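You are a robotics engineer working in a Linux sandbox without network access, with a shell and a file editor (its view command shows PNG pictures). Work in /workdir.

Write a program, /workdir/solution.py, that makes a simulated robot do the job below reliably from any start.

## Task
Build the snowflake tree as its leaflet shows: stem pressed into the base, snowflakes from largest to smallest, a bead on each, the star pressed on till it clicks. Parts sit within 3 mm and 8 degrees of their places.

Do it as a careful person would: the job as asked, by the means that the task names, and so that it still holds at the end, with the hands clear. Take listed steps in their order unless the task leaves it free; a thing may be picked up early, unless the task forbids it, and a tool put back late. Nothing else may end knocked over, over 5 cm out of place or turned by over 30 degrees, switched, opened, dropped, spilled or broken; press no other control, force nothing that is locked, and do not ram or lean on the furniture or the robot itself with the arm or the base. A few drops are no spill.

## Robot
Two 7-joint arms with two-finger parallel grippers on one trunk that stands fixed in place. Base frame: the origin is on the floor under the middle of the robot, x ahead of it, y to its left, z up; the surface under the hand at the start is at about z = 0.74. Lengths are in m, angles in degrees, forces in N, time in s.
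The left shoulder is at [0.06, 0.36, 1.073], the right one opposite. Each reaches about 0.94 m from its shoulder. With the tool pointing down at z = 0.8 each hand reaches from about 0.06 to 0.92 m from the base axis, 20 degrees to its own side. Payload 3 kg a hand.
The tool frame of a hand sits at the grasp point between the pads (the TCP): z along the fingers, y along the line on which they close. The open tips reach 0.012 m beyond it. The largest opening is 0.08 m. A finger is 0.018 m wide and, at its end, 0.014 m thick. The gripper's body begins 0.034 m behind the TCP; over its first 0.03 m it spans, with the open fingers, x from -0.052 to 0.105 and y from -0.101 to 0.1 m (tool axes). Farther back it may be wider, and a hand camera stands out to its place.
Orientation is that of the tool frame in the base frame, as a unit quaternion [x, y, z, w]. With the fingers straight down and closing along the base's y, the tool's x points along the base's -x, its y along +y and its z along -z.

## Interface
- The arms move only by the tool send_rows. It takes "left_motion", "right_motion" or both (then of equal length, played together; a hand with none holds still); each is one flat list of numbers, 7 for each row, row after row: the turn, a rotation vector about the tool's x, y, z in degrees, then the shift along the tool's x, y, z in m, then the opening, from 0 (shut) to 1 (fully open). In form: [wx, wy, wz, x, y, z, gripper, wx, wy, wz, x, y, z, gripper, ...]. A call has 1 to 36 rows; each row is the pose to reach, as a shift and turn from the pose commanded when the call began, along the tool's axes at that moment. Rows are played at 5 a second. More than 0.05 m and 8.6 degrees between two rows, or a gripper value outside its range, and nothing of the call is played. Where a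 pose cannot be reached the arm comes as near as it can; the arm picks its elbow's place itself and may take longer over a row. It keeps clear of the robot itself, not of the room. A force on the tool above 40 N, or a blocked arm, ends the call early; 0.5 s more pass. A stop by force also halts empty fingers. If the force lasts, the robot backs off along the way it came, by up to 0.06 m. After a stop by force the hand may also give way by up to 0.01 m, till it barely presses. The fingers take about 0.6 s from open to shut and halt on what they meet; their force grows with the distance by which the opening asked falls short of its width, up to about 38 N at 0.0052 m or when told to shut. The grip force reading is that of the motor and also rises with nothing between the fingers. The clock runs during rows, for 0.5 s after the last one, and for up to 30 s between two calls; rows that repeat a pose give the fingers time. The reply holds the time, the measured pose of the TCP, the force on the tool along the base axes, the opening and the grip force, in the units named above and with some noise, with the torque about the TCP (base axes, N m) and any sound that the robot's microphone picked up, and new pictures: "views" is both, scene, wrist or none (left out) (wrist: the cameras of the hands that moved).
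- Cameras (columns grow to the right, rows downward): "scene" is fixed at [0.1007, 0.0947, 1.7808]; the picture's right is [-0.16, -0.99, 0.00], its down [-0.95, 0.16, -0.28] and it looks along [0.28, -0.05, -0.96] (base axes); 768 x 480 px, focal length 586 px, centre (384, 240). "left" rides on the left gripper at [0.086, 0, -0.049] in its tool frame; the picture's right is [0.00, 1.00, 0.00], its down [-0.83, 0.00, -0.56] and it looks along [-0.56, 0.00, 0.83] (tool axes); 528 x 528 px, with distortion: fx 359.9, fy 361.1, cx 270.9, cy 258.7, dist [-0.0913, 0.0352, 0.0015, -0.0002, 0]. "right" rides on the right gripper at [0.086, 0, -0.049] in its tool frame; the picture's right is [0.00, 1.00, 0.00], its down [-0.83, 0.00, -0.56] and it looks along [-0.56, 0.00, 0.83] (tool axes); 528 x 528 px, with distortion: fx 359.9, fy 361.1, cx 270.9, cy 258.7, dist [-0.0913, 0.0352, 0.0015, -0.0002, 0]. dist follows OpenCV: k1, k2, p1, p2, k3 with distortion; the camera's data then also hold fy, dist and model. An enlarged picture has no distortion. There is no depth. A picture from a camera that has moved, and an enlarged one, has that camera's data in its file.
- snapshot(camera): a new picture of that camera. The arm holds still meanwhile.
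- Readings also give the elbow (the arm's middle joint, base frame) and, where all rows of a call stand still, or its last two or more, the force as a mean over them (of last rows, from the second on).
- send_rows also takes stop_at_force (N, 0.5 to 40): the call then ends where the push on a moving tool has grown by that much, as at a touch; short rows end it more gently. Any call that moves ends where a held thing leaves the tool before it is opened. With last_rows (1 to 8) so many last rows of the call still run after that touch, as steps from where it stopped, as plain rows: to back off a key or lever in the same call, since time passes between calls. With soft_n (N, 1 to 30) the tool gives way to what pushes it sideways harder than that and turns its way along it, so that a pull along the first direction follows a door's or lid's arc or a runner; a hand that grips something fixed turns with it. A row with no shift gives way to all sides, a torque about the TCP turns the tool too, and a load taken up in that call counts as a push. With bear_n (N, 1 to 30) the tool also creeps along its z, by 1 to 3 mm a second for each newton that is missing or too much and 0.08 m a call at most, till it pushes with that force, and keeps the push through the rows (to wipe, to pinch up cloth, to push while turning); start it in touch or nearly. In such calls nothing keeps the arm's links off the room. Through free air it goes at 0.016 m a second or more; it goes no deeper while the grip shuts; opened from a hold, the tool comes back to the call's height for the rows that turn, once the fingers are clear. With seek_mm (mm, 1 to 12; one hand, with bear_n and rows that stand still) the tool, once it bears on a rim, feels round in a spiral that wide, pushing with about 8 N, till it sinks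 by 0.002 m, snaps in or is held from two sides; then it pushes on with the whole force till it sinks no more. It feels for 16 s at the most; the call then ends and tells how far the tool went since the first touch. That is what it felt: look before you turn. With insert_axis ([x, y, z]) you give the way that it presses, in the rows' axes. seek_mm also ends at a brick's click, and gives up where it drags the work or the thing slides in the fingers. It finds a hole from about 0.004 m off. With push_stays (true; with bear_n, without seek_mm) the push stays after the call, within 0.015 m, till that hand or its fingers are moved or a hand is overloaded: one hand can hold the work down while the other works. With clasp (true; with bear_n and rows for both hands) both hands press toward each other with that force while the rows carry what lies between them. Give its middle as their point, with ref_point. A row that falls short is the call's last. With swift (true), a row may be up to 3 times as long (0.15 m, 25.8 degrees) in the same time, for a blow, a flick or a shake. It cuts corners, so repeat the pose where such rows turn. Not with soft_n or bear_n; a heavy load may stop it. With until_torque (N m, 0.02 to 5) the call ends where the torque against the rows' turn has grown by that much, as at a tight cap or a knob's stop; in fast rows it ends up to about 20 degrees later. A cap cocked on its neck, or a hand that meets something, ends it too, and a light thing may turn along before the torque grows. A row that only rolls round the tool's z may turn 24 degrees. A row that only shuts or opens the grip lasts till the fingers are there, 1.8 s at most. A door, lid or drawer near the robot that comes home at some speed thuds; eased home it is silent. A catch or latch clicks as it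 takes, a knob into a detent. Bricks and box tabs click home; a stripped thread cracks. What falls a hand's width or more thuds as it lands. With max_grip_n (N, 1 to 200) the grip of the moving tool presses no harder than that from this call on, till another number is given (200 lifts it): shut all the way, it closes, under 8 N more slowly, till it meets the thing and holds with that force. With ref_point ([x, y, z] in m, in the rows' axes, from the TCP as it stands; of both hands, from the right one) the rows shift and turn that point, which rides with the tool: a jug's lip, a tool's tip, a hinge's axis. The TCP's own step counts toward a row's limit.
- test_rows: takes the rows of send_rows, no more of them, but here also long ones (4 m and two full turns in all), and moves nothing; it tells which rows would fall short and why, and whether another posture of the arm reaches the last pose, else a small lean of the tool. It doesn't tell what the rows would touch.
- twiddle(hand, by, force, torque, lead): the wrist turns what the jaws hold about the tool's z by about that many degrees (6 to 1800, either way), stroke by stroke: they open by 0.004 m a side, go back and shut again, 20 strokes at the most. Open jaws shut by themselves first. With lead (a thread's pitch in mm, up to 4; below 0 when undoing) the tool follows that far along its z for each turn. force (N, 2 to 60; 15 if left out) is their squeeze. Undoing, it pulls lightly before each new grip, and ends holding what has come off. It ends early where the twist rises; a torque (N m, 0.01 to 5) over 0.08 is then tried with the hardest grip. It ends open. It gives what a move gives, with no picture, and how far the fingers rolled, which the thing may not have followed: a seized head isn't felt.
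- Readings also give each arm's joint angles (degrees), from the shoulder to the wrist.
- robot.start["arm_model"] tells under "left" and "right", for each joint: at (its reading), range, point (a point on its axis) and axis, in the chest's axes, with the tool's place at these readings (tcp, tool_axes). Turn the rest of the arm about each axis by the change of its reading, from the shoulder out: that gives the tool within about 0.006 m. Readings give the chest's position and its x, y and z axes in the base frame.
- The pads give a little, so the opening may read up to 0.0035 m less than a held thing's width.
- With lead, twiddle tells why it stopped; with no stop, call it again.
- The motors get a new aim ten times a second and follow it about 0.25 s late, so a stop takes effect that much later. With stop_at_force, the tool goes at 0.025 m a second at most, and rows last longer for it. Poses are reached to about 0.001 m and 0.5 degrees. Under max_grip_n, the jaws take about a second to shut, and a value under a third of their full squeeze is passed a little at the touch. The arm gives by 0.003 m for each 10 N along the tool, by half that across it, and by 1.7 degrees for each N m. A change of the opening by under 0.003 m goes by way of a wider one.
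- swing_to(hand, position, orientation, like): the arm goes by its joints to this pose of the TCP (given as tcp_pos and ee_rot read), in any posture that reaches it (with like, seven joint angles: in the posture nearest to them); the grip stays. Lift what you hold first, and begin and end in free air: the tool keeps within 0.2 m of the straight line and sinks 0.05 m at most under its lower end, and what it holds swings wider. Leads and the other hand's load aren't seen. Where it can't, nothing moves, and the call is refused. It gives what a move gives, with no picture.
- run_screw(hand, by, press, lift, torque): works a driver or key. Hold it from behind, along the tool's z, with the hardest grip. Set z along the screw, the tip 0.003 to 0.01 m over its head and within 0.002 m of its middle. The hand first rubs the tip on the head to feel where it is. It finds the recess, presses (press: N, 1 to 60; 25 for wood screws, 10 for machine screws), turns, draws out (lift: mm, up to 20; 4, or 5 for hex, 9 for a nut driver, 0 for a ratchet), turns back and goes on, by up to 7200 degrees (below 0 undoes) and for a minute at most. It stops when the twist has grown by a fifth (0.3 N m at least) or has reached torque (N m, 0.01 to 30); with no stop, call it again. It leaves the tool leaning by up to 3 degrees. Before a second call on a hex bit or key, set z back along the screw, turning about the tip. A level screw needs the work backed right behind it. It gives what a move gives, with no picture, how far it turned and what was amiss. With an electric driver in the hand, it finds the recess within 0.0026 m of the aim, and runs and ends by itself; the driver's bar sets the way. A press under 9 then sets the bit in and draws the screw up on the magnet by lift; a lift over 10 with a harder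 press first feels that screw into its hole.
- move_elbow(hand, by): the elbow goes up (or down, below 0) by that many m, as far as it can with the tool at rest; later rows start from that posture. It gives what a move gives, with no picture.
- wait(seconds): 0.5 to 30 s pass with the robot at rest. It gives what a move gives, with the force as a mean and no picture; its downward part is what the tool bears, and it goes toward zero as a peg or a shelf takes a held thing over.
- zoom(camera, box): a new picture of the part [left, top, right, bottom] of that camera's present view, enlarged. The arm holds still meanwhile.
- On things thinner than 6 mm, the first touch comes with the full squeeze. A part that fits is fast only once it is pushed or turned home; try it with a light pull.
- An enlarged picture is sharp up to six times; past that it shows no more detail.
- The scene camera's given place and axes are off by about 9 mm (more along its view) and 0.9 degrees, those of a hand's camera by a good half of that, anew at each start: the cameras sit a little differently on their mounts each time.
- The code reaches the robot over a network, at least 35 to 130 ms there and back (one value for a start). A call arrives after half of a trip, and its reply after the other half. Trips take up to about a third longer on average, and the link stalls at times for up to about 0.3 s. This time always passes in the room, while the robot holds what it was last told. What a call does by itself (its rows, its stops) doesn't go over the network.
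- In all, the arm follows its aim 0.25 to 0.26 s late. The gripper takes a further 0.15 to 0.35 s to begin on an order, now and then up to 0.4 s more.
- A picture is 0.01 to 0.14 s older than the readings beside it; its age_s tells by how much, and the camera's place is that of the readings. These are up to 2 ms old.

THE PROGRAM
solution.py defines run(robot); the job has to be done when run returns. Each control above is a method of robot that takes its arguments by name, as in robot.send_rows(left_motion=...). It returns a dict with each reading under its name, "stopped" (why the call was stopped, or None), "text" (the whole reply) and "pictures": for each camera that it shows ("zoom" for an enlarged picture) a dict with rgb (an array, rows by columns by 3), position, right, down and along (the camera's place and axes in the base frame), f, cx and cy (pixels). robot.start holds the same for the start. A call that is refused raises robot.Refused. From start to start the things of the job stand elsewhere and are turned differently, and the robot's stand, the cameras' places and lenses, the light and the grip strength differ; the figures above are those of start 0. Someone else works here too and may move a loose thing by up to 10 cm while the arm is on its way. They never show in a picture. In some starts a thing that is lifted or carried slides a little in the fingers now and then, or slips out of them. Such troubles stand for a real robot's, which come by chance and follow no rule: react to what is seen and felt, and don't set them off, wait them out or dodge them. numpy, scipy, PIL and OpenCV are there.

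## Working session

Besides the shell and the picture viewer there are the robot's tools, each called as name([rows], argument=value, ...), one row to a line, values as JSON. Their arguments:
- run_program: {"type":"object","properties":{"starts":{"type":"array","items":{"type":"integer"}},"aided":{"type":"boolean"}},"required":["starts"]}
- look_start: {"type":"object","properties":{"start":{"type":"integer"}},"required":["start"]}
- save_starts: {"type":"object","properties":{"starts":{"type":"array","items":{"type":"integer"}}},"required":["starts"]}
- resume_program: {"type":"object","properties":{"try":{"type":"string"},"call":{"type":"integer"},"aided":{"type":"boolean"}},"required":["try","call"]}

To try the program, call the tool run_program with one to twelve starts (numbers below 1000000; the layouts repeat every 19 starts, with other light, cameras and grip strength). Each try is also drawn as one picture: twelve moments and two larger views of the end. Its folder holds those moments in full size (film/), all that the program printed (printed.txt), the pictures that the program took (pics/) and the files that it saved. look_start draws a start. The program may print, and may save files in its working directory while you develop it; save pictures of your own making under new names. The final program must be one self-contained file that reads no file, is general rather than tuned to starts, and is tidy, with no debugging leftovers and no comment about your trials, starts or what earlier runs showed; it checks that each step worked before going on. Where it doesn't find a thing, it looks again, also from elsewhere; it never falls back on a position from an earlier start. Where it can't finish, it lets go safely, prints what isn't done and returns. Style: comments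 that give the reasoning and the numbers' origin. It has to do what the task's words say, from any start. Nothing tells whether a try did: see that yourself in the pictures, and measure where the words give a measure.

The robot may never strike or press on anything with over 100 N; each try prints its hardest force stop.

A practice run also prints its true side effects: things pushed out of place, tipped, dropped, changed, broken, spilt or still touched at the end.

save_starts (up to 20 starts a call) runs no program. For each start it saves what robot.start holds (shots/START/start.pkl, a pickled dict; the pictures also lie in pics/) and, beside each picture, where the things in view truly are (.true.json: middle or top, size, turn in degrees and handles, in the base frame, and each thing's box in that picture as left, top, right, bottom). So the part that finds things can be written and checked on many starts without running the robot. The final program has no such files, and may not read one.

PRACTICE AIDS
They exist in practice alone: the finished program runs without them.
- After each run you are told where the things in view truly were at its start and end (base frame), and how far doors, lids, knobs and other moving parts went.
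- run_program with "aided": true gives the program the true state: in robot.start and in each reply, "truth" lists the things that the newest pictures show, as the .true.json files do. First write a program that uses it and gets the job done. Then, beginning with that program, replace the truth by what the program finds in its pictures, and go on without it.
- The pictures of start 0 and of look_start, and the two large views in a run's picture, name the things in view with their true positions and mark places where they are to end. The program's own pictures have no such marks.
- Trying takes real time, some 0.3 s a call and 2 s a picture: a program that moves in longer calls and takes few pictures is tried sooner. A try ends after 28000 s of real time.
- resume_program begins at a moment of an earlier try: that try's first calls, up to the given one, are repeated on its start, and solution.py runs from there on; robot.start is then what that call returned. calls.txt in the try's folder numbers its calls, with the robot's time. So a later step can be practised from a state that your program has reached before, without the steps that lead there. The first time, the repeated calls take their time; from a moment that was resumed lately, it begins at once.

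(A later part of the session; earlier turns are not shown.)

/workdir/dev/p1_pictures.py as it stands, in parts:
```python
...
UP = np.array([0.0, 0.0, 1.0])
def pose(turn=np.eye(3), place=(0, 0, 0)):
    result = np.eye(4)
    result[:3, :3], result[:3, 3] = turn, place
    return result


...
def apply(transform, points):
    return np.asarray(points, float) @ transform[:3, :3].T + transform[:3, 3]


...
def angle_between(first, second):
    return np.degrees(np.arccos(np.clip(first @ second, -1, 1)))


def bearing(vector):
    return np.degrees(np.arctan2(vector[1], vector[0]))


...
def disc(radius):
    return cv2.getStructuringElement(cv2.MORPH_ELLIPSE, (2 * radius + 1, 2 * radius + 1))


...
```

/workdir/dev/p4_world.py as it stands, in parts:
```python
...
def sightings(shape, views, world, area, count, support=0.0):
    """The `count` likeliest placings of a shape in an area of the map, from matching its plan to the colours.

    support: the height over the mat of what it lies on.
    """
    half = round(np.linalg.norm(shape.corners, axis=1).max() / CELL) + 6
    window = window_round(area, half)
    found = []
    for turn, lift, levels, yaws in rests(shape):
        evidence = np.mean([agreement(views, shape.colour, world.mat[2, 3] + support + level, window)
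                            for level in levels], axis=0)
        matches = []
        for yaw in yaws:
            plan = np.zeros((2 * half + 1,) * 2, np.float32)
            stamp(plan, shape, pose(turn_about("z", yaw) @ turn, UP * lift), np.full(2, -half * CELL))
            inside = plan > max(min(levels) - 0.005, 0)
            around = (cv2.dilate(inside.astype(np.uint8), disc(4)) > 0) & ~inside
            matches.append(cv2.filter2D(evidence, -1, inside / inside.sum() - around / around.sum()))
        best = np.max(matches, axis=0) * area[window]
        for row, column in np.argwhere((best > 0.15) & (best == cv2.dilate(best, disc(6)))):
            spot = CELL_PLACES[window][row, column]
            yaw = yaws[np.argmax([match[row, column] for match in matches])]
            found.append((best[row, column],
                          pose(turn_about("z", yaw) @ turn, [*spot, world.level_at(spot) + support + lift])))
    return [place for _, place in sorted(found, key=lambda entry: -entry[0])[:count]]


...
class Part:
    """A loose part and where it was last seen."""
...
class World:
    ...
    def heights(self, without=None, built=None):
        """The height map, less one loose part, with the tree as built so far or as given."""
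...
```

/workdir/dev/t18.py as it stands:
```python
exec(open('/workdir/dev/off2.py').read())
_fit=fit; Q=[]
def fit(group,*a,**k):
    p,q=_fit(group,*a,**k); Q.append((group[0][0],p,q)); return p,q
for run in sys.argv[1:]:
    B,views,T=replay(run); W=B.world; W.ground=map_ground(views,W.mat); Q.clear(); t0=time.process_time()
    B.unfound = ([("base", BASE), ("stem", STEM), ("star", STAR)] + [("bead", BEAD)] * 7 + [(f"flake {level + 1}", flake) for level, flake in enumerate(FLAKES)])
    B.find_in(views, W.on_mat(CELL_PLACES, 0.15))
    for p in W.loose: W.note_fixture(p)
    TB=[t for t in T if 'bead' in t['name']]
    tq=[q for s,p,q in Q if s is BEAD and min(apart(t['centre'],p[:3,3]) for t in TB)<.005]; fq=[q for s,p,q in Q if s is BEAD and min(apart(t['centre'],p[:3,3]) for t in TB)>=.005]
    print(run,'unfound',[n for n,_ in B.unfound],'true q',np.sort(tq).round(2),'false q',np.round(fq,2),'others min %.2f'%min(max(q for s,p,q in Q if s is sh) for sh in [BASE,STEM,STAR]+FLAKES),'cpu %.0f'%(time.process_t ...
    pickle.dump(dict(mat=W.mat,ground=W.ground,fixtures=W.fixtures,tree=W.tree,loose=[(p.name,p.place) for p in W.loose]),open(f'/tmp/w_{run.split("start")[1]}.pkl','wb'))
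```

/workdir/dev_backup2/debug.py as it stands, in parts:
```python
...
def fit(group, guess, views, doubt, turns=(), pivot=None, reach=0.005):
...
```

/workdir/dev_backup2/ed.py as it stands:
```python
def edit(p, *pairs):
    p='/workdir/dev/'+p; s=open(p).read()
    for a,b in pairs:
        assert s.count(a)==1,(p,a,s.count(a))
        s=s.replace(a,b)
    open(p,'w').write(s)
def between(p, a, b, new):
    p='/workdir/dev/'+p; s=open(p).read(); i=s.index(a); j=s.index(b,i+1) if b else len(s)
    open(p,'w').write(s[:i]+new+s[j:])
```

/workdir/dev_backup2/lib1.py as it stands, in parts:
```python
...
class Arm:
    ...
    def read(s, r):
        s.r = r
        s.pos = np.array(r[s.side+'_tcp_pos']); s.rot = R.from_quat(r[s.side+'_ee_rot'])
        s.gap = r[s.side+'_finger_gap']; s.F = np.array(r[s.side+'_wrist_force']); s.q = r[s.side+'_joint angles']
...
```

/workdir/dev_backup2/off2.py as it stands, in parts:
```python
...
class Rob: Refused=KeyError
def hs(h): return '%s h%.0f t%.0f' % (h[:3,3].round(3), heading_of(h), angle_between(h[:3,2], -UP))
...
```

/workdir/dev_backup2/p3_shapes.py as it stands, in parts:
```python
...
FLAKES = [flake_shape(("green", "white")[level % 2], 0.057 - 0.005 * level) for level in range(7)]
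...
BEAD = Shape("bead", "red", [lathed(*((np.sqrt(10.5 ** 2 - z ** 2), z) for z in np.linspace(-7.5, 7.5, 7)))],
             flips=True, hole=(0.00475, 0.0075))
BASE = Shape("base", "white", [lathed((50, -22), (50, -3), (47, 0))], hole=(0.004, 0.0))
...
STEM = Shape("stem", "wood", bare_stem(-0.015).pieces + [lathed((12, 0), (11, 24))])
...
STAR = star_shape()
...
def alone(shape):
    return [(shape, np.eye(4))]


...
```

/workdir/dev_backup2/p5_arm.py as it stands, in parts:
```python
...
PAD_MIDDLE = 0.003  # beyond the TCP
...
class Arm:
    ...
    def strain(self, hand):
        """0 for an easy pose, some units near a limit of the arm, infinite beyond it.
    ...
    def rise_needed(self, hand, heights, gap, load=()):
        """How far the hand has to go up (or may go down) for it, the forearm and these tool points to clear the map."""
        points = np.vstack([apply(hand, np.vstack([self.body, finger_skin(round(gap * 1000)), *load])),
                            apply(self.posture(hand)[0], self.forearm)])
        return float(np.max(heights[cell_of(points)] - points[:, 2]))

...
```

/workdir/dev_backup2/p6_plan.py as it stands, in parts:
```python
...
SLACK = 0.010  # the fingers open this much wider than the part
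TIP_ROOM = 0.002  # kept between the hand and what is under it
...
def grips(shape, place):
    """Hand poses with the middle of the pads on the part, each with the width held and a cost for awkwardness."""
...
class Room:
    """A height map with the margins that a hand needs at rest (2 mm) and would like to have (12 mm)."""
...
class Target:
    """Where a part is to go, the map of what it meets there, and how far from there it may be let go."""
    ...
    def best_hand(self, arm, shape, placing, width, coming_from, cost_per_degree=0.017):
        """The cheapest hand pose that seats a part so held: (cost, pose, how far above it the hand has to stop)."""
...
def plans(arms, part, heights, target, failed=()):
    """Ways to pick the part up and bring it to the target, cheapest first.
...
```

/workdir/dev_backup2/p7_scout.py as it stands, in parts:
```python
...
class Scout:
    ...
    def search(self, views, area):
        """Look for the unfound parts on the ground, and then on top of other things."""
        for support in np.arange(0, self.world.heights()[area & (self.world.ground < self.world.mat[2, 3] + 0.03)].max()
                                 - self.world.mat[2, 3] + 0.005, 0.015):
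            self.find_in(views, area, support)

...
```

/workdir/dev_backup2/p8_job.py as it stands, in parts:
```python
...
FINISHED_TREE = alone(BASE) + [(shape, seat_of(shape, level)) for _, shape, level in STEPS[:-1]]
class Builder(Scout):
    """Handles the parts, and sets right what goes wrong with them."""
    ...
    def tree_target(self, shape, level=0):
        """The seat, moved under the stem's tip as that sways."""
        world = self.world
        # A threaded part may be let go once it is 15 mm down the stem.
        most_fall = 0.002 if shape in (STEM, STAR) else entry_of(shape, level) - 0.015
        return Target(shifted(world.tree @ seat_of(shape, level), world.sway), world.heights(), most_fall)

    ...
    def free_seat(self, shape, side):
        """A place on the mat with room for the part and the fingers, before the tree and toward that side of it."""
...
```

```bash
cd /workdir; cat > /tmp/e.py <<'EOF'
exec(open('dev/ed.py').read())
edit('p4_world.py',('''                            for level in levels], axis=0)
''','''                            for level in levels], axis=0)
        if shape is BEAD:  # the round corners of the other job's red card would pass for beads
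            card = cv2.morphologyEx((evidence > 0.5).astype(np.uint8), cv2.MORPH_OPEN, disc(10))
            evidence *= cv2.dilate(card, disc(15)) == 0
'''))
EOF
python /tmp/e.py; cat > dev/t19.py <<'EOF'
exec(open('/workdir/dev/off2.py').read())
def world_of(s):
    rob=Rob(); rob.start=pickle.load(open(f'shots/{s}/start.pkl','rb')); B=Builder(rob); W=B.world
    d=pickle.load(open(f'/tmp/w_{s}.pkl','rb')); W.mat,W.ground,W.fixtures,W.tree=d['mat'],d['ground'],d['fixtures'],d['tree']; W.built=alone(BASE)
    sh={'stem':STEM,'star':STAR,'bead':BEAD,**{f'flake {i+1}':f for i,f in enumerate(FLAKES)}}
    W.loose=[Part(n,sh[n],p) for n,p in d['loose']]
    return B,W
if 't19' in sys.argv[0]:
  for s in map(int,sys.argv[1:]):
    B,W=world_of(s); tg=B.tree_target(BEAD,6)
    for p in W.loose:
        if p.shape is BEAD:
            r=plans(B.arms,p,W.heights(p,FINISHED_TREE),tg)
            loc=apply(np.linalg.inv(W.mat),p.place[:3,3]); tilt=angle_between(p.place[:3,2],UP)
            if not r or r[0].cost>6 or tilt>1:
                r2=plans(B.arms,p,W.heights(p),Target(B.free_seat(BEAD,p.place[:3,3]),W.heights(),.008))
                f=lambda r:'%s %s c%.1f rise %.1f'%(r[0].arm.side[0],hs(r[0].hand),r[0].cost,(apply(r[0].hand,UP*.003)[2]-p.place[2,3])*1e3) if r else 'NONE'
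                print(s,'loc',(loc*1e3).round(),'tilt %.0f/%.0f'%(tilt,bearing(p.place[:3,2])),f(r),'| aside',f(r2),flush=True)
EOF
(python dev/t19.py 12 1 15 2 6 7 0 > /tmp/o1 2>&1 &  python dev/t19.py 9 18 13 3 5 16 8 > /tmp/o2 2>&1; wait); cat /tmp/o1 /tmp/o2; python dev/t18.py 017_start{12,15,18}
```

```text
12 loc [ 80. 378.  -5.] tilt 0/42 l [0.632 0.451 0.755] h75 t17 c10.1 rise 5.7 | aside l [0.632 0.451 0.755] h75 t17 c10.1 rise 5.7
12 loc [-178.   69.   -5.] tilt 0/-95 l [0.372 0.14  0.753] h0 t0 c6.7 rise 3.5 | aside r [0.372 0.14  0.753] h0 t0 c7.2 rise 3.5
12 loc [202. 277.  -3.] tilt 14/-129 l [0.753 0.347 0.753] h150 t0 c2.3 rise 1.6 | aside l [0.755 0.349 0.753] h45 t0 c3.9 rise 1.6
1 loc [202.  -4.  -3.] tilt 17/178 NONE | aside r [ 0.85  -0.134  0.755] h178 t15 c8.0 rise 4.1
15 loc [-183.  235.   -5.] tilt 0/-61 l [0.266 0.255 0.756] h180 t17 c7.3 rise 5.7 | aside l [0.266 0.255 0.756] h180 t17 c7.3 rise 5.7
15 loc [-2. 74.  7.] tilt 0/24 l [0.448 0.095 0.768] h105 t15 c9.5 rise 5.8 | aside r [0.448 0.094 0.766] h-90 t0 c2.5 rise 3.5
15 loc [-56. 371.  -5.] tilt 0/114 l [0.394 0.391 0.754] h90 t0 c7.3 rise 3.5 | aside l [0.394 0.391 0.754] h90 t0 c8.5 rise 3.5
2 loc [135.   9.   7.] tilt 0/176 l [ 0.737 -0.018  0.767] h45 t15 c9.9 rise 5.5 | aside r [ 0.734 -0.021  0.765] h0 t0 c2.2 rise 3.5
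6 loc [30. 86.  7.] tilt 0/-143 l [0.679 0.057 0.768] h75 t30 c7.1 rise 6.8 | aside l [0.679 0.056 0.765] h75 t0 c1.1 rise 3.5
6 loc [180. 252.  -5.] tilt 0/165 l [0.828 0.222 0.755] h180 t15 c8.2 rise 5.5 | aside l [0.829 0.222 0.753] h180 t0 c8.3 rise 3.5
6 loc [190. 185.  -1.] tilt 24/164 l [0.838 0.155 0.755] h164 t15 c10.3 rise 2.2 | aside l [0.838 0.155 0.755] h164 t15 c8.7 rise 2.2
6 loc [  -1. -114.    7.] tilt 0/-159 NONE | aside l [ 0.647 -0.14   0.768] h105 t30 c14.8 rise 6.8
7 loc [205. 174.  -5.] tilt 0/-176 l [0.852 0.145 0.755] h165 t15 c7.0 rise 5.5 | aside l [0.852 0.144 0.756] h15 t17 c7.8 rise 5.7
7 loc [-175. -185.   -2.] tilt 54/-175 NONE | aside NONE
9 loc [159.  79.   8.] tilt 11/-10 l [ 0.809 -0.001  0.767] h180 t15 c12.8 rise 4.6 | aside r [ 0.809 -0.001  0.768] h-0 t17 c8.9 rise 4.8
9 loc [-182. -174.   -5.] tilt 0/-11 r [ 0.469 -0.254  0.754] h180 t0 c6.3 rise 3.5 | aside r [ 0.469 -0.254  0.754] h180 t0 c7.4 rise 3.5
9 loc [ -23. -188.    7.] tilt 0/79 r [ 0.626 -0.271  0.767] h-135 t15 c10.6 rise 5.5 | aside r [ 0.626 -0.271  0.767] h-135 t15 c12.6 rise 5.5
9 loc [174. -59.   0.] tilt 66/-175 NONE | aside NONE
18 loc [ -54. -167.    7.] tilt 0/180 r [ 0.395 -0.096  0.765] h0 t0 c6.2 rise 3.5 | aside l [ 0.395 -0.096  0.765] h0 t0 c6.8 rise 3.5
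18 loc [-55. -23.   7.] tilt 0/116 r [0.391 0.049 0.765] h165 t0 c7.5 rise 3.5 | aside l [0.394 0.048 0.765] h0 t0 c2.0 rise 3.5
18 loc [-176.  -27.   -5.] tilt 0/3 r [0.27  0.044 0.753] h0 t0 c8.2 rise 3.5 | aside l [0.27  0.044 0.753] h0 t0 c8.5 rise 3.5
18 loc [-178.  -76.   -5.] tilt 0/117 l [ 0.271 -0.005  0.753] h0 t0 c6.4 rise 3.5 | aside l [ 0.271 -0.005  0.753] h0 t0 c6.6 rise 3.5
13 loc [82. 82.  7.] tilt 0/1 l [ 0.633 -0.045  0.767] h60 t15 c6.4 rise 5.5 | aside r [ 0.631 -0.048  0.765] h-135 t0 c1.1 rise 3.5
13 loc [ 37. -94.   7.] tilt 0/29 NONE | aside r [ 0.586 -0.224  0.765] h-150 t0 c3.3 rise 3.5
3 loc [-174.  118.   -5.] tilt 0/76 l [0.521 0.139 0.753] h180 t0 c8.4 rise 3.5 | aside l [0.521 0.139 0.753] h180 t0 c6.9 rise 3.5
5 loc [160.  13.   7.] tilt 0/-6 l [0.659 0.032 0.767] h-150 t17 c8.6 rise 5.7 | aside l [0.658 0.032 0.765] h165 t0 c1.9 rise 3.5
5 loc [60. 82.  7.] tilt 0/62 l [0.558 0.105 0.768] h90 t30 c8.6 rise 6.8 | aside l [0.558 0.101 0.765] h60 t0 c1.9 rise 3.5
5 loc [-34. -90.   7.] tilt 0/-48 l [ 0.463 -0.071  0.767] h-0 t17 c6.1 rise 5.7 | aside r [ 0.464 -0.071  0.765] h-90 t0 c2.3 rise 3.5
5 loc [122. -44.   7.] tilt 0/-38 r [ 0.62  -0.025  0.767] h-30 t15 c8.2 rise 5.5 | aside l [ 0.62  -0.025  0.765] h0 t0 c1.4 rise 3.5
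5 loc [-179.  -41.   -5.] tilt 0/-79 l [ 0.319 -0.023  0.753] h0 t0 c6.2 rise 3.5 | aside l [ 0.319 -0.023  0.753] h0 t0 c6.2 rise 3.5
16 loc [129.  25.   7.] tilt 0/-0 NONE | aside r [ 0.778 -0.055  0.766] h150 t0 c4.1 rise 3.5
16 loc [  38. -125.    7.] tilt 0/-9 NONE | aside r [ 0.689 -0.201  0.768] h-120 t30 c12.6 rise 6.8
16 loc [-35.  39.   7.] tilt 0/-20 l [ 0.614 -0.041  0.767] h-165 t15 c9.4 rise 5.5 | aside r [ 0.614 -0.041  0.766] h0 t0 c1.1 rise 3.5
16 loc [ 29. 376.  -5.] tilt 0/78 l [0.679 0.299 0.757] h75 t0 c9.6 rise 6.5 | aside l [0.679 0.299 0.757] h75 t0 c7.5 rise 6.5
8 loc [ -47. -145.    7.] tilt 0/60 r [ 0.502 -0.225  0.767] h165 t15 c11.1 rise 5.5 | aside l [ 0.502 -0.225  0.767] h15 t17 c12.1 rise 5.7
8 loc [-37. -33.   7.] tilt 0/156 r [ 0.512 -0.112  0.768] h-30 t30 c11.1 rise 6.8 | aside r [ 0.513 -0.113  0.765] h-165 t0 c2.6 rise 3.5
8 loc [   9. -108.    7.] tilt 0/176 NONE | aside r [ 0.559 -0.187  0.767] h-120 t17 c9.1 rise 5.7
017_start12 unfound [] true q [0.82 0.84 0.86 0.88 0.88 0.89 0.94] false q [] others min 0.69 cpu 27
017_start15 unfound [] true q [0.82 0.93 0.95 0.96 0.96 0.96 1.  ] false q [] others min 0.67 cpu 27
017_start18 unfound [] true q [0.84 0.84 0.85 0.86 0.88 0.89 0.9 ] false q [] others min 0.62 cpu 26
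```

```bash
cd /workdir; cat > dev/t20.py <<'EOF'
exec(open('/workdir/dev/t19.py').read())
for s in (7,9):
    B,W=world_of(s); tg=B.tree_target(BEAD,6)
    p=[p for p in W.loose if p.shape is BEAD and angle_between(p.place[:3,2],UP)>40][0]; H=W.heights(p,FINISHED_TREE); room=Room(H)
    print(s,p.place[:3,3],W.mat[:3,3],bearing(W.mat[:3,0]))
    for pads,width,cost in grips(BEAD,p.place):
        hand=pads@pose(place=-UP*PAD_MIDDLE)
        for arm in B.arms[1:]:
            st=arm.strain(hand); r=arm.rise_needed(hand,room.tight,width+SLACK)+TIP_ROOM; r0=arm.rise_needed(hand,H,width+SLACK)+TIP_ROOM
            if r0<.009 and st<99:
                e=tg.best_hand(arm,BEAD,np.linalg.inv(hand)@p.place,width,hand)
                print('  ',arm.side,hs(hand),'cost %.1f strain %.1f rise %.1f / %.1f'%(cost,st,r*1e3,r0*1e3),'end',e[0],e[1] is not None and hs(e[1]),e[2])
EOF
python dev/t20.py; grep -h "bead" runs/017_start7/log.txt | grep found | cut -c1-140;  grep -h "bead" runs/017_start9/log.txt | grep found | cut -c1-140
```

```text
7 [ 0.4738 -0.2153  0.7496] [ 0.648  -0.03    0.7514] 0.18070127466829433
   right [ 0.471 -0.216  0.753] h-175 t0 cost 1.5 strain 1.0 rise 12.8 / 0.8 end 5.9332021930709145 [ 0.69  -0.03   0.927] h115 t54 0.0
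   right [ 0.471 -0.216  0.753] h5 t0 cost 1.5 strain 2.1 rise 12.8 / 0.8 end 5.9332021930709145 [ 0.69  -0.03   0.927] h-65 t54 0.0
   right [ 0.472 -0.216  0.753] h5 t15 cost 2.8 strain 1.6 rise 9.2 / 2.8 end 7.183202193070915 [ 0.69  -0.03   0.926] h-65 t69 0.0
9 [ 0.8253 -0.1385  0.7519] [ 0.651  -0.08    0.7515] 0.07041533450093596
[55 88s]   found bead [ 0.458  -0.2747  0.7469] tilt 0 ERR [-0.   0.3 -0.1] yaw 0.0 truetilt 180
[55 88s]   found bead [0.8526 0.1447 0.7469] tilt 0 ERR [-0.4  1.7 -0.1] yaw -0.0 truetilt 180
[55 88s]   found bead [ 0.6313 -0.4243  0.7469] tilt 0 ERR [ 1.3  0.7 -0.1] yaw 0.0 truetilt 180
[55 88s]   found bead [ 0.507  -0.017   0.7589] tilt 0 ERR [ 0.   0.  -0.1] yaw 0.0 truetilt 0
[55 88s]   found bead [ 0.5631 -0.0477  0.7589] tilt 0 ERR [ 0.1  0.3 -0.1] yaw -0.0 truetilt 0
[55 88s]   found bead [0.6087 0.0584 0.7589] tilt 0 ERR [-0.3  0.4 -0.1] yaw 0.0 truetilt 0
[55 88s]   found bead [ 0.4738 -0.2153  0.7496] tilt 54 ERR [ 0.8  0.7 -0.4] yaw -0.0 truetilt 54
[54 86s]   found bead [ 0.8098 -0.0006  0.76  ] tilt 11 ERR [-0.2  0.4  1. ] yaw 0.0 truetilt 0
[54 86s]   found bead [ 0.589  -0.0328  0.759 ] tilt 0 ERR [1.  0.2 0. ] yaw 0.0 truetilt 0
[54 86s]   found bead [ 0.452  -0.3055  0.747 ] tilt 0 ERR [ 1.  -0.5  0. ] yaw -0.0 truetilt 180
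[54 86s]   found bead [ 0.4692 -0.254   0.747 ] tilt 0 ERR [1.2 0.  0. ] yaw -0.0 truetilt 0
[54 86s]   found bead [ 0.7628 -0.1564  0.759 ] tilt 0 ERR [0.8 0.6 0. ] yaw -0.0 truetilt 0
[54 86s]   found bead [ 0.6283 -0.2685  0.759 ] tilt 0 ERR [1.3 0.5 0. ] yaw -0.0 truetilt 0
[54 86s]   found bead [ 0.8253 -0.1386  0.752 ] tilt 66 ERR [-0.7  0.4  1. ] yaw -0.0 truetilt 55
[285 509s]   found bead [ 0.5691 -0.3218  0.759 ] tilt 0 ERR [1.1 0.2 0. ] yaw 0.0 truetilt 0
```

```bash
cd /workdir; grep -v "travel\|move_elbow" runs/017_start6/log.txt | grep -n -B4 -A3 "MISHAP" | cut -c1-170 | head -60; grep -B3 "MISHAP" runs/017_start2/log.txt | cut -c1-170
```

```text
200-[360 648s]   tree True [ 0.69   -0.0301] sway [0.  0.6]
201-[363 665s]   choose bead right [ 0.482 -0.096  0.784] head -87 tilt 30 cost 7.3 fall 0.007 cpu 9.4
202-[363 665s] pick ['bead 5']
203-[367 672s]   fit095 inspect bead q 0.00 d [0. 0. 0.] 0.0 deg tilt 70.7 ERR [17.3 40.3 34.7] yaw -0.0 truetilt 0
204:[367 672s] MISHAP in pick it is not where it was seen
205-[369 677s] look_round ['bead 5']
206-[382 698s]   MISSING bead 1 0.0
207-[382 698s]   MISSING bead 1 0.015
--
252-[445 822s]   tree True [ 0.69   -0.0301] sway [0.4 0.1]
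253-[448 830s]   choose bead left [0.568 0.45  0.753] head 81 tilt 0 cost 9.9 fall 0.004 cpu 1.9
254-[448 830s] pick ['bead 6']
255-[451 836s]   fit113 inspect bead q 0.22 d [ 1.6  4.8 -0.2] 59.4 deg tilt 131.6 ERR [-259.8  232.9   -3.9] yaw 0.0 truetilt 0
256:[451 836s] MISHAP in pick it is not where it was seen
257-[453 841s] look_round ['bead 6']
258-[466 862s]   MISSING bead 1 0.0
259-[466 862s]   MISSING bead 1 0.015
--
274-[477 908s]   found bead [0.7233 0.4486 0.8584] tilt 50 ERR [-105.7  226.6  111.4] yaw -0.0 truetilt 0
275-[478 908s]   choose bead left [0.724 0.449 0.861] head 45 tilt 15 cost 5.1 fall 0.007 cpu 3.8
276-[478 908s] pick ['bead 6']
277-[481 940s]   fit114 inspect bead q 0.00 d [0. 0. 0.] 0.0 deg tilt 49.8 ERR [-105.7  226.6  111.4] yaw -0.0 truetilt 0
278:[481 940s] MISHAP in pick it is not where it was seen
279-[483 944s] look_round ['bead 6']
280-[484 944s]     test_rows left {} None None None None left hand would fall short: row 4 (row 4: joint 2, 7 at its end (1 is at the shoulder); short by 0.003 m and 68.0
281-[494 960s]   MISSING bead 1 0.0
--
296-[505 1000s]   found bead [0.6889 0.4437 0.8418] tilt 30 ERR [-140.1  221.7   94.8] yaw 0.0 truetilt 0
297-[506 1000s]   choose bead left [0.688 0.445 0.844] head 118 tilt 30 cost 4.5 fall 0.005 cpu 1.6
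298-[506 1000s] pick ['bead 6']
299-[510 1030s]   fit115 inspect bead q 0.00 d [0. 0. 0.] 0.0 deg tilt 29.7 ERR [-140.1  221.7   94.8] yaw 0.0 truetilt 0
300:[510 1030s] MISHAP in pick it is not where it was seen
301-[512 1035s] look_round ['bead 6']
302-[525 1055s]   MISSING bead 1 0.0
303-[525 1055s]   MISSING bead 1 0.015
--
317-[536 1102s]   found bead [0.7291 0.4615 0.8423] tilt 49 ERR [-99.9 239.5  95.3] yaw 0.0 truetilt 0
318-[537 1102s]   choose bead left [0.729 0.462 0.852] head 49 tilt 0 cost 6.8 fall 0.003 cpu 1.7
319-[537 1102s] pick ['bead 6']
320-[540 1126s]   fit116 inspect bead q 0.00 d [0. 0. 0.] 0.0 deg tilt 48.5 ERR [-99.9 239.5  95.3] yaw 0.0 truetilt 0
321:[540 1126s] MISHAP in pick it is not where it was seen
322-[542 1130s] look_round ['bead 6']
323-[543 1130s]     test_rows left {} None None None None left hand would fall short: row 4 (row 4: joint 2, 7 at its end (1 is at the shoulder); short by 0.003 m and 70.
324-[553 1145s]   MISSING bead 1 0.0
--
341-[564 1181s]   found bead [0.7192 0.4359 0.8729] tilt 50 ERR [-109.8  213.9  125.9] yaw 0.0 truetilt 0
342-[565 1181s]   choose bead left [0.72  0.436 0.876] head 43 tilt 15 cost 5.1 fall 0.007 cpu 4.1
343-[565 1181s] pick ['bead 6']
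344-[568 1215s]   fit117 inspect bead q 0.00 d [0. 0. 0.] 0.0 deg tilt 49.6 ERR [-109.8  213.9  125.9] yaw 0.0 truetilt 0
345:[568 1215s] MISHAP in pick it is not where it was seen
346-[570 1219s] look_round ['bead 6']
347-[571 1219s]     test_rows left {} None None None None left hand would fall short: row 4 (row 4: joint 2, 7 at its end (1 is at the shoulder); short by 0.002 m and 67.
348-[581 1235s]   MISSING bead 1 0.0
--
352-[581 1235s]   choose NONE cpu 1.4
353-[582 1235s]   choose bead left [0.729 0.478 0.83 ] head 45 tilt 0 cost 5.3 fall 0.007 cpu 2.9
354-[582 1235s] pick ['bead 6']
355-[585 1259s]   fit118 inspect bead q 0.00 d [0. 0. 0.] 0.0 deg tilt 51.8 ERR [-100.4  255.7   80.2] yaw -0.0 truetilt 0
356:[585 1259s] MISHAP in pick it is not where it was seen
357-[587 1264s] look_round ['bead 6']
[211 377s]   fit048 inspect flake q 0.98 d [ 0.2 -0.1  0.1] 0.2 deg tilt 0.2 ERR [ 0.5 -0.2 -0.8] yaw 0.1 truetilt 0
[217 384s]   fit049 is_still_there flake q 0.97 d [ 0.  -0.   0.1] 0.1 deg tilt 0.1 ERR [ 0.5 -0.2 -0.7] yaw 0.1 truetilt 0
[219 390s]     send_rows left {'stop_at_force': 12} [0.5172, 0.2173, 0.7976] [-0.1, 0.1, -0.2] 0.0246 stopped in row 7 (left hand): the held thing left the tool; the comm
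[220 391s] MISHAP in pick it slipped out of the fingers
--
[242 426s]     send_rows left {'stop_at_force': 3} [0.5655, 0.2269, 0.7768] [-1.1, -0.1, -0.2] 0.0613 stopped in row 8 (left hand): the force on the tool changed by as mu
[243 428s]     send_rows left {'stop_at_force': 3} [0.5655, 0.2266, 0.7767] [-0.3, -1.2, 0.2] 0.0613 stopped in row 4 (left hand): the force on the tool changed by as muc
[246 433s]     send_rows left {'stop_at_force': 12} [0.5655, 0.2267, 0.8022] [0.1, 0.1, 0.1] 0.0294 stopped in row 7 (left hand): the held thing left the tool; the comman
[249 438s] MISHAP in pick it slipped out of the fingers
--
[490 819s] pick ['bead 7']
[492 828s]   travel left [0.518 0.45  0.793] head 82 tilt 0 J [   4   20  -12  142   13   18 -118] model roll 63 bend 17
[494 830s]   fit133 inspect bead q 0.22 d [ 1.5  5.2 -0.2] 61.1 deg tilt 132.2 ERR [107.4 290.4  -3.7] yaw -0.0 truetilt 0
[494 830s] MISHAP in pick it is not where it was seen
--
[521 883s] pick ['bead 7']
[523 904s]   travel left [0.519 0.45  0.796] head 80 tilt 30 J [   1   26  -18  130   47   51 -154] model roll 102 bend 46
[525 906s]   fit134 inspect bead q 0.23 d [ 1.8 16.8 -2.9] 83.6 deg tilt 154.3 ERR [108.8 300.1  -3.3] yaw 0.0 truetilt 0
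[525 906s] MISHAP in pick it is not where it was seen
--
[556 959s] pick ['bead 7']
[557 970s]   travel left [0.518 0.45  0.793] head 81 tilt 0 J [  -3   20   -7  143    7   18 -116] model roll 65 bend 17
[559 971s]   fit135 inspect bead q 0.22 d [ 1.3  5.  -0.4] 88.2 deg tilt 131.8 ERR [107.7 290.   -3.4] yaw -0.0 truetilt 0
[559 971s] MISHAP in pick it is not where it was seen
```

```bash
cd /workdir; grep -n "found\|MISHAP\|MISSING\|look_round\|set_aside" runs/017_start6/log.txt | sed -n 18,42p | cut -c1-150; grep -n -A22 "found bead" runs/017_start6/log.txt | sed -n 1,1p; grep -n "^\[3[3-6][0-9] " runs/017_start6/log.txt | grep -v "travel\|elbow" | cut -c1-170 | tail -22
```

```text
46:[66 135s]   found bead [0.5676 0.4501 0.7433] tilt 72 ERR [-261.4  228.1   -3.7] yaw -0.0 truetilt 0
47:[66 135s]   MISSING bead 1 0.0
48:[66 135s]   MISSING bead 1 0.015
49:[66 135s]   found bead [ 0.4823 -0.0947  0.7817] tilt 71 ERR [17.3 40.3 34.7] yaw -0.0 truetilt 0
50:[66 135s] set_aside ['stem']
271:[367 672s] MISHAP in pick it is not where it was seen
272:[369 677s] look_round ['bead 5']
277:[382 698s]   MISSING bead 1 0.0
278:[382 698s]   MISSING bead 1 0.015
279:[382 698s]   MISSING bead 1 0.03
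280:[382 698s]   MISSING bead 1 0.045
281:[382 698s]   MISSING bead 1 0.06
282:[382 698s]   MISSING bead 1 0.075
283:[382 698s]   MISSING bead 1 0.09
284:[382 698s]   MISSING bead 1 0.105
285:[382 698s]   MISSING bead 1 0.12
286:[382 698s] look_round ['bead 5']
295:[400 731s]   MISSING bead 1 0.0
296:[400 731s]   MISSING bead 1 0.015
297:[400 731s]   MISSING bead 1 0.03
298:[400 731s]   MISSING bead 1 0.045
299:[400 731s]   MISSING bead 1 0.06
300:[400 731s]   found bead [0.7286 0.4777 0.8272] tilt 52 ERR [-100.4  255.7   80.2] yaw -0.0 truetilt 0
343:[451 836s] MISHAP in pick it is not where it was seen
344:[453 841s] look_round ['bead 6']
28:[55 89s]   found bead [ 0.4652 -0.1351  0.7466] tilt 0 ERR [ 0.2 -0.1 -0.4] yaw 0.0 truetilt 0
247:[339 615s]   fit086 inspect_tree stem q 0.85 d [0.2 0.4 0.2] 0.4 deg tilt 0.4 ERR [-0.3 -0.9 -1.2] yaw 0.0 truetilt 1
248:[339 615s]   tree True [ 0.69   -0.0301] sway [-1.   0.1]
249:[340 615s]   choose flake 5 left [0.727 0.1   0.771] head 32 tilt 0 cost 0.5 fall 0.000 cpu 0.2
250:[340 615s] pick ['flake 5']
252:[343 621s]   fit087 inspect flake q 0.97 d [-0.3 -0.6  0.1] 0.2 deg tilt 0.1 ERR [-0.4 -0.8 -0.8] yaw 0.1 truetilt 0
253:[346 625s]   fit088 is_still_there flake q 0.93 d [0.  0.1 0. ] 0.3 deg tilt 0.3 ERR [-0.3 -0.6 -0.9] yaw 0.0 truetilt 0
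254:[348 629s] thread ['flake 5']
256:[350 633s]   fit089 inspect_load flake q 0.99 d [ 1.1 -0.6  0.5] 1.2 deg tilt 0.5 ERR [-0.7 -0.7 -0.7] yaw -0.0 truetilt 0
257:[350 633s]   fit090 inspect_tree stem q 0.60 d [-0.1  0.2 -0. ] 0.0 deg tilt 0.3 ERR [-0.6 -1.  -1.4] yaw -0.0 truetilt 1
258:[350 633s]   tree True [ 0.69   -0.0301] sway [-1.1  0.1]
259:[354 637s]   fit091 inspect_load flake q 0.99 d [-0.2 -0.3  0. ] 0.3 deg tilt 0.2 ERR [-0.4 -1.2 -0.9] yaw 0.1 truetilt 1
260:[354 637s]   bring [ 0.661 -0.029  0.882] head -1 tilt 1 fall 0.000 cpu 0.8
261:[356 640s]   fit092 inspect_load flake q 0.97 d [-0.1  0.2  0. ] 0.2 deg tilt 0.4 ERR [-0.8 -0.8 -0.6] yaw 0.2 truetilt 1
262:[360 648s]   fit093 check_seat flake q 0.73 d [1.  0.7 0.1] 0.7 deg tilt 1.1 ERR [-0.7 -1.4  0.1] yaw 0.1 truetilt 0
263:[360 648s]   check_seat True cpu 0.4
264:[360 648s]   fit094 inspect_tree stem q 0.72 d [ 0.5  0.8 -0.1] 0.2 deg tilt 0.2 ERR [ 0.3 -0.5 -1.6] yaw 0.0 truetilt 0
265:[360 648s]   tree True [ 0.69   -0.0301] sway [0.  0.6]
267:[363 665s]   choose bead right [ 0.482 -0.096  0.784] head -87 tilt 30 cost 7.3 fall 0.007 cpu 9.4
268:[363 665s] pick ['bead 5']
270:[367 672s]   fit095 inspect bead q 0.00 d [0. 0. 0.] 0.0 deg tilt 70.7 ERR [17.3 40.3 34.7] yaw -0.0 truetilt 0
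271:[367 672s] MISHAP in pick it is not where it was seen
272:[369 677s] look_round ['bead 5']
```

```bash
cd /workdir; grep -n "stopped in" runs/017_start13/log.txt | cut -c1-260; echo; grep -n -B8 -A12 "find_tree_again \[" runs/017_start7/log.txt | cut -c1-200 | head -50
```

```text
73:[98 184s]     send_rows right {'stop_at_force': 4} [0.5892, -0.129, 0.9339] [-0.4, 0.0, -2.1] 0.0062 stopped in row 16 (right hand): the force on the tool changed by as much as was asked; the commanded pose now lies on the row's line, as far along as the to
220:[285 508s]     send_rows left {'stop_at_force': 3} [0.3592, -0.0921, 0.7526] [-1.2, 0.2, 1.0] 0.0307 stopped in row 12 (left hand): the force on the tool changed by as much as was asked; the commanded pose now lies on the row's line, as far along as the to
259:[334 585s]     send_rows right {'stop_at_force': 3} [0.3489, -0.1726, 0.7525] [0.0, -0.1, -0.3] 0.0312 stopped in row 11 (right hand): the force on the tool passed its limit at 40 N (the readings are from after the stop); the commanded pose is now the meas
326:[379 655s]     send_rows left {'stop_at_force': 3} [0.3982, 0.0669, 0.7644] [-0.2, 0.7, -0.1] 0.0315 stopped in row 11 (left hand): the force on the tool changed by as much as was asked; the commanded pose now lies on the row's line, as far along as the to

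146-[188 352s]   fit042 inspect flake q 0.99 d [ 0.5 -0.7  0.3] 0.1 deg tilt 0.1 ERR [-0.4 -0.6 -0.3] yaw 0.3 truetilt 0
147-[191 356s]   fit043 is_still_there flake q 0.99 d [ 0.1 -0.1  0.1] 0.1 deg tilt 0.1 ERR [-0.3 -0.7 -0.5] yaw 0.2 truetilt 0
148-[193 360s] thread ['flake 3']
149-[194 361s]     move_elbow
150-[196 370s]   travel left [ 0.657 -0.032  0.97 ] head 0 tilt 0 J [  -8   54   62   80  -48   75 -123] model roll 101 bend 63
151-[197 370s]   fit044 inspect_load flake q 0.97 d [-0.4 -0.6  0.2] 0.6 deg tilt 0.3 ERR [ 0.4 -0.  -0.5] yaw -0.1 truetilt 0
152-[197 370s]   fit045 inspect_tree stem q 0.33 d [ 0.2  0.9 -0. ] 0.2 deg tilt 0.3 ERR [ 0.   0.2 -1.1] yaw 0.0 truetilt 0
153-[197 370s]   tree False [ 0.6902 -0.0304] sway [-0.4 -0.4]
154:[198 372s] find_tree_again ['flake 3']
155-[198 372s] look_round ['flake 3']
156-[199 374s]     move_elbow
157-[201 382s]   travel left [0.436 0.425 1.11 ] head 119 tilt 41 J [ -6 -36 -18 151  34  61 -99] model roll 61 bend 69
158-[203 383s]     move_elbow
159-[205 390s]   travel right [0.638 0.031 1.038] head 130 tilt 10 J [ -2  38  45  82 -17  72  93] model roll 123 bend 71
160-[208 392s]     move_elbow
161-[209 396s]   travel right [ 0.615 -0.059  1.038] head -160 tilt 10 J [ -1  26  35  91 -13  77  16] model roll 52 bend 76
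162-[212 398s]     move_elbow
163-[213 402s]   travel right [ 0.691 -0.085  1.044] head -90 tilt 15 J [ 10  33  24  77 -26  82 -53] model roll -14 bend 79
164-[216 406s]   travel right [ 0.653 -0.008  1.046] head -30 tilt 34 J [ 13  22  28 100 -52  58 -84] model roll -46 bend 52
165-[217 406s]   fit046 find_tree_again stem q 0.38 d [-2.4 -0.3  0.1] 0.4 deg tilt 0.0 ERR [-0.4 -0.3 -1. ] yaw -0.0 truetilt 0
166-[217 406s]   fit047 find_tree_again stem q 0.37 d [ 1.5 -0.3  0.1] 0.4 deg tilt 0.0 ERR [-0.5 -0.3 -1. ] yaw -0.0 truetilt 0
```

```bash
cd /workdir; sed -n 250,264p runs/017_start13/log.txt | cut -c1-330; ls runs/017_start7/f04[567]*; cat dev/mont.py; python dev/mont.py /tmp/a.png 3 500 0 runs/017_start7/f045.jpg runs/017_start7/f046.jpg runs/017_start7/f046b.jpg; grep -h "inspect_tree" runs/017_start*/log.txt | awk '{for(i=1;i<=NF;i++) if($i=="q") print $(i+1)}' | sort -n | awk '{a[NR]=$1} END{for(i=1;i<=20;i++) printf "%s ", a[i]; print "...", a[int(NR/4)], a[int(NR/2)], NR}'
```

```text
[322 560s]   fit091 inspect_tree stem q 0.79 d [-0.4  0.5 -0. ] 0.2 deg tilt 0.4 ERR [-0.7  0.7 -1.6] yaw 0.0 truetilt 0
[322 560s]   tree True [ 0.59   -0.1293] sway [-1.1 -0.6]
[324 570s]   travel left [0.418 0.418 1.112] head 107 tilt 42 J [   4  -37  -28  150   27   68 -103] model roll 71 bend 78
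[325 570s]   choose bead right [ 0.349 -0.173  0.753] head 0 tilt 0 cost 3.5 fall 0.020 cpu 2.8
[325 570s] pick ['bead 5']
[326 571s]     move_elbow
[328 578s]   travel right [ 0.349 -0.173  0.793] head 0 tilt 0 J [  28    9    3  164   -4    7 -144] model roll -102 bend 7
[330 579s]   fit092 inspect bead q 0.90 d [-0.6  0.1 -0.4] 2.2 deg tilt 2.2 ERR [-1.7  0.6 -1. ] yaw -0.0 truetilt 180
[330 579s]   fit093 inspect bead q 0.90 d [ 0.4 -0.  -0.1] 1.6 deg tilt 1.0 ERR [-1.3  0.6 -0.7] yaw -0.0 truetilt 180
[334 585s]     send_rows right {'stop_at_force': 3} [0.3489, -0.1726, 0.7525] [0.0, -0.1, -0.3] 0.0312 stopped in row 11 (right hand): the force on the tool passed its limit at 40 N (the readings are from after the stop); the commanded pose is now the measured one stops so far: 1, the hardest at 40 N | stopped in row 11 (right h
[335 586s]     send_rows right {'stop_at_force': 3} [0.3487, -0.1733, 0.7525] [0.0, 0.4, -0.4] 0.0314 None stops so far: 1, the hardest at 40 N
[336 586s]   fit094 is_still_there bead q 0.95 d [-0.3  0.1 -0.3] 1.5 deg tilt 1.1 ERR [-1.6  0.7 -0.9] yaw 0.0 truetilt 180
[337 588s]     send_rows right {'max_grip_n': 15} [0.3487, -0.1733, 0.7525] [0.2, 0.1, -0.2] 0.0194 None stops so far: 1, the hardest at 40 N
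[338 590s]     send_rows right {'stop_at_force': 12} [0.3484, -0.1727, 0.7773] [0.4, 0.4, 1.5] 0.0194 None stops so far: 1, the hardest at 40 N
[338 590s] thread ['bead 5']
runs/017_start7/f045.jpg
runs/017_start7/f046.jpg
runs/017_start7/f046b.jpg
runs/017_start7/f047.jpg
runs/017_start7/f047b.jpg
import sys, cv2, numpy as np
# usage: mont.py out cols size rot180(0/1) files...
out, cols, size, rt = sys.argv[1], int(sys.argv[2]), int(sys.argv[3]), int(sys.argv[4])
ims=[]
for f in sys.argv[5:]:
    im=cv2.imread(f)
    if rt: im=cv2.rotate(im,cv2.ROTATE_180)
    h,w=im.shape[:2]; s=size/max(h,w)
    im=cv2.resize(im,(round(w*s),round(h*s)),interpolation=cv2.INTER_AREA if s<1 else cv2.INTER_CUBIC)
    c=np.zeros((size,size,3),np.uint8); c[:im.shape[0],:im.shape[1]]=im
    cv2.putText(c,f.split('/')[-1][:-4],(3,14),0,0.5,(0,255,255),1)
    ims.append(c)
while len(ims)%cols: ims.append(np.zeros_like(ims[0]))
cv2.imwrite(out,np.vstack([np.hstack(ims[i:i+cols]) for i in range(0,len(ims),cols)]))
0.33 0.37 0.39 0.41 0.42 0.42 0.45 0.46 0.47 0.48 0.48 0.48 0.49 0.50 0.51 0.51 0.51 0.53 0.53 0.54 ... 0.70 0.80 261
```

View /tmp/a.png

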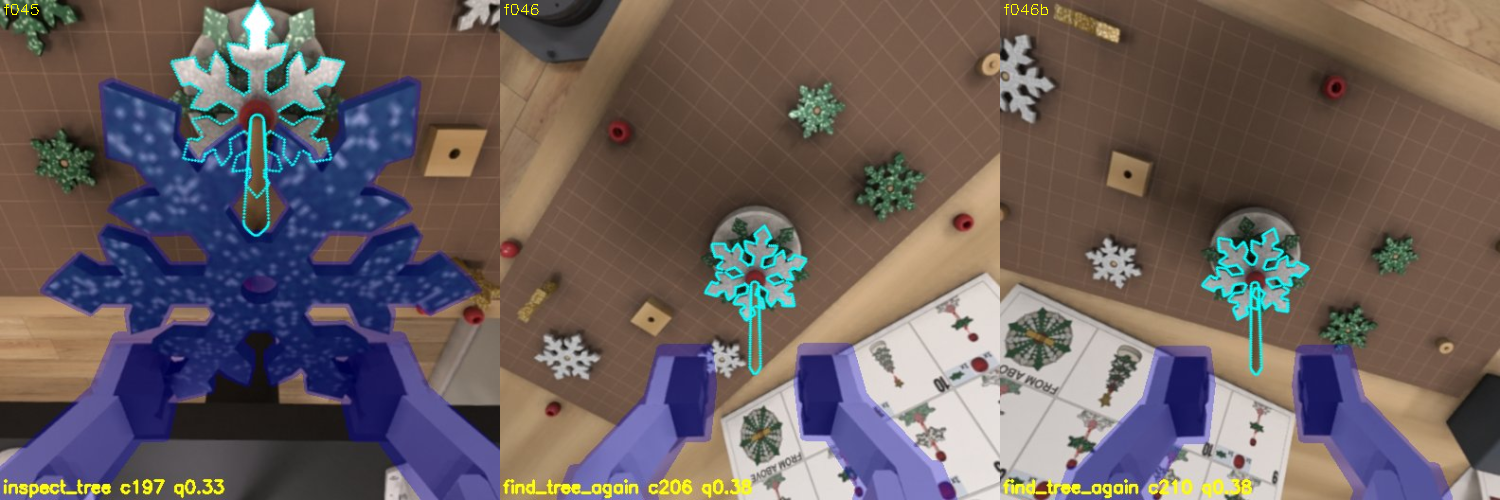

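```bash
cd /workdir; cat > dev/qs.py <<'EOF'
import re,glob,sys,collections,numpy as np
Q=collections.defaultdict(list)
for f in sum((glob.glob(f'runs/{r}_start*/log.txt') for r in sys.argv[1:]),[]):
    step=''
    for l in open(f):
        m=re.search(r"\] (pick|straighten) \[(.*)\]",l)
        if m: step=m.group(2).strip("'")
        m=re.search(r"fit(\d+) (\w+) (\w+) q ([\d.]+)",l)
        if m:
            key=step if m.group(2) in('check_seat','inspect_tree') else m.group(3)
            Q[m.group(2),key].append((float(m.group(4)),f.split('/')[1][4:].replace('start','')+':'+m.group(1)))
for k in sorted(Q):
    v=sorted(Q[k]); print('%-15s %-8s n=%3d med %.2f '%(*k,len(v),v[len(v)//2][0]),' '.join('%.2f(%s)'%x for x in v[:4]))
EOF
python dev/qs.py 016 017
```

```text
check_seat      bead 1   n= 13 med 0.81  0.80(13:031) 0.80(7:023) 0.81(1:027) 0.81(2:029)
check_seat      bead 2   n= 13 med 0.78  0.71(18:042) 0.71(5:048) 0.71(8:058) 0.72(1:050)
check_seat      bead 3   n= 13 med 0.80  0.68(8:076) 0.71(5:066) 0.73(1:068) 0.73(6:068)
check_seat      bead 4   n= 13 med 0.78  0.67(0:078) 0.67(1:086) 0.69(9:081) 0.70(8:098)
check_seat      bead 5   n= 13 med 0.80  0.71(9:098) 0.72(3:093) 0.72(8:116) 0.74(7:099)
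check_seat      bead 6   n= 12 med 0.83  0.64(8:134) 0.72(1:124) 0.73(9:115) 0.77(7:116)
check_seat      bead 7   n=  6 med 0.85  0.75(8:152) 0.85(0:137) 0.85(16:138) 0.85(3:127)
check_seat      flake 1  n= 13 med 0.87  0.72(13:021) 0.75(16:025) 0.76(6:022) 0.78(8:020)
check_seat      flake 2  n= 13 med 0.70  0.68(8:048) 0.69(18:033) 0.70(13:039) 0.70(2:037)
check_seat      flake 3  n= 13 med 0.65  0.59(3:049) 0.62(0:050) 0.62(6:057) 0.63(13:056)
check_seat      flake 4  n= 13 med 0.72  0.64(9:066) 0.67(8:085) 0.68(1:076) 0.69(6:076)
check_seat      flake 5  n= 13 med 0.73  0.68(2:094) 0.70(5:093) 0.71(1:095) 0.71(5:089)
check_seat      flake 6  n= 13 med 0.79  0.77(8:124) 0.78(13:107) 0.79(18:105) 0.79(1:114)
check_seat      flake 7  n= 12 med 0.78  0.75(3:118) 0.75(7:124) 0.77(0:125) 0.77(18:122)
check_seat      star     n=  6 med 0.78  0.73(0:145) 0.76(8:161) 0.77(13:141) 0.78(3:135)
check_seat      stem     n= 13 med 0.95  0.91(5:012) 0.92(6:014) 0.93(2:012) 0.93(5:010)
find_tree_again stem     n=  4 med 0.37  0.00(7:048) 0.07(7:049) 0.37(7:047) 0.38(7:046)
inspect         bead     n=274 med 0.86  0.00(6:095) 0.00(6:114) 0.00(6:115) 0.00(6:116)
inspect         flake    n=121 med 0.98  0.91(1:011) 0.92(6:016) 0.92(8:060) 0.93(8:078)
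inspect         star     n=  8 med 0.96  0.89(8:154) 0.91(13:135) 0.91(3:129) 0.93(5:134)
inspect         stem     n= 17 med 0.83  0.70(9:001) 0.76(18:001) 0.78(13:006) 0.79(0:001)
inspect_load    bead     n=286 med 0.96  0.55(0:041) 0.57(6:006) 0.58(6:004) 0.58(6:005)
inspect_load    flake    n=282 med 0.97  0.59(18:067) 0.60(18:069) 0.62(13:069) 0.66(13:071)
inspect_load    star     n= 19 med 0.92  0.84(5:136) 0.87(0:141) 0.88(3:134) 0.89(5:137)
inspect_load    stem     n= 34 med 0.95  0.86(3:003) 0.90(1:007) 0.90(1:008) 0.91(9:005)
inspect_tree    bead 1   n= 27 med 0.75  0.54(13:027) 0.57(16:031) 0.60(6:028) 0.61(8:037)
inspect_tree    bead 2   n= 26 med 0.90  0.81(5:049) 0.82(13:049) 0.83(18:043) 0.83(9:042)
inspect_tree    bead 3   n= 26 med 0.87  0.78(13:066) 0.78(9:059) 0.79(5:064) 0.80(1:069)
inspect_tree    bead 4   n= 26 med 0.89  0.82(1:087) 0.84(9:082) 0.85(13:083) 0.85(5:082)
inspect_tree    bead 5   n= 26 med 0.87  0.80(18:098) 0.81(8:117) 0.81(9:099) 0.83(7:100)
inspect_tree    bead 6   n= 25 med 0.88  0.79(0:118) 0.80(3:111) 0.80(8:135) 0.81(13:117)
inspect_tree    bead 7   n= 12 med 0.83  0.71(8:153) 0.80(3:128) 0.82(13:134) 0.82(16:135)
inspect_tree    flake 1  n= 26 med 0.75  0.42(9:011) 0.53(7:011) 0.57(1:014) 0.59(3:012)
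inspect_tree    flake 2  n= 27 med 0.69  0.42(3:029) 0.42(8:045) 0.47(13:036) 0.48(2:034)
inspect_tree    flake 3  n= 27 med 0.62  0.33(7:045) 0.37(18:047) 0.39(3:046) 0.41(6:054)
inspect_tree    flake 4  n= 26 med 0.69  0.44(1:073) 0.45(13:070) 0.46(2:074) 0.46(5:071)
inspect_tree    flake 5  n= 26 med 0.72  0.56(9:086) 0.57(3:081) 0.58(18:085) 0.59(7:087)
inspect_tree    flake 6  n= 26 med 0.82  0.63(1:110) 0.65(9:103) 0.66(13:104) 0.67(16:109)
inspect_tree    flake 7  n= 24 med 0.78  0.71(1:133) 0.74(13:121) 0.74(3:119) 0.76(5:124)
inspect_tree    star     n=  6 med 0.61  0.54(8:158) 0.56(16:144) 0.59(0:143) 0.61(3:133)
inspect_tree    stem     n= 26 med 0.93  0.74(3:008) 0.78(13:014) 0.78(1:010) 0.79(9:007)
is_still_there  bead     n= 65 med 0.89  0.00(9:070) 0.17(2:098) 0.32(2:101) 0.43(18:058)
is_still_there  flake    n= 65 med 0.98  0.93(6:088) 0.94(16:055) 0.94(3:079) 0.95(13:102)
is_still_there  star     n=  4 med 0.99  0.98(13:136) 0.99(3:130) 0.99(5:135) 1.00(16:141)
is_still_there  stem     n=  9 med 0.85  0.74(3:002) 0.82(18:002) 0.83(13:007) 0.84(2:008)
straighten      star     n=  4 med 0.71  0.65(16:147) 0.69(3:136) 0.71(13:142) 0.76(5:141)
```

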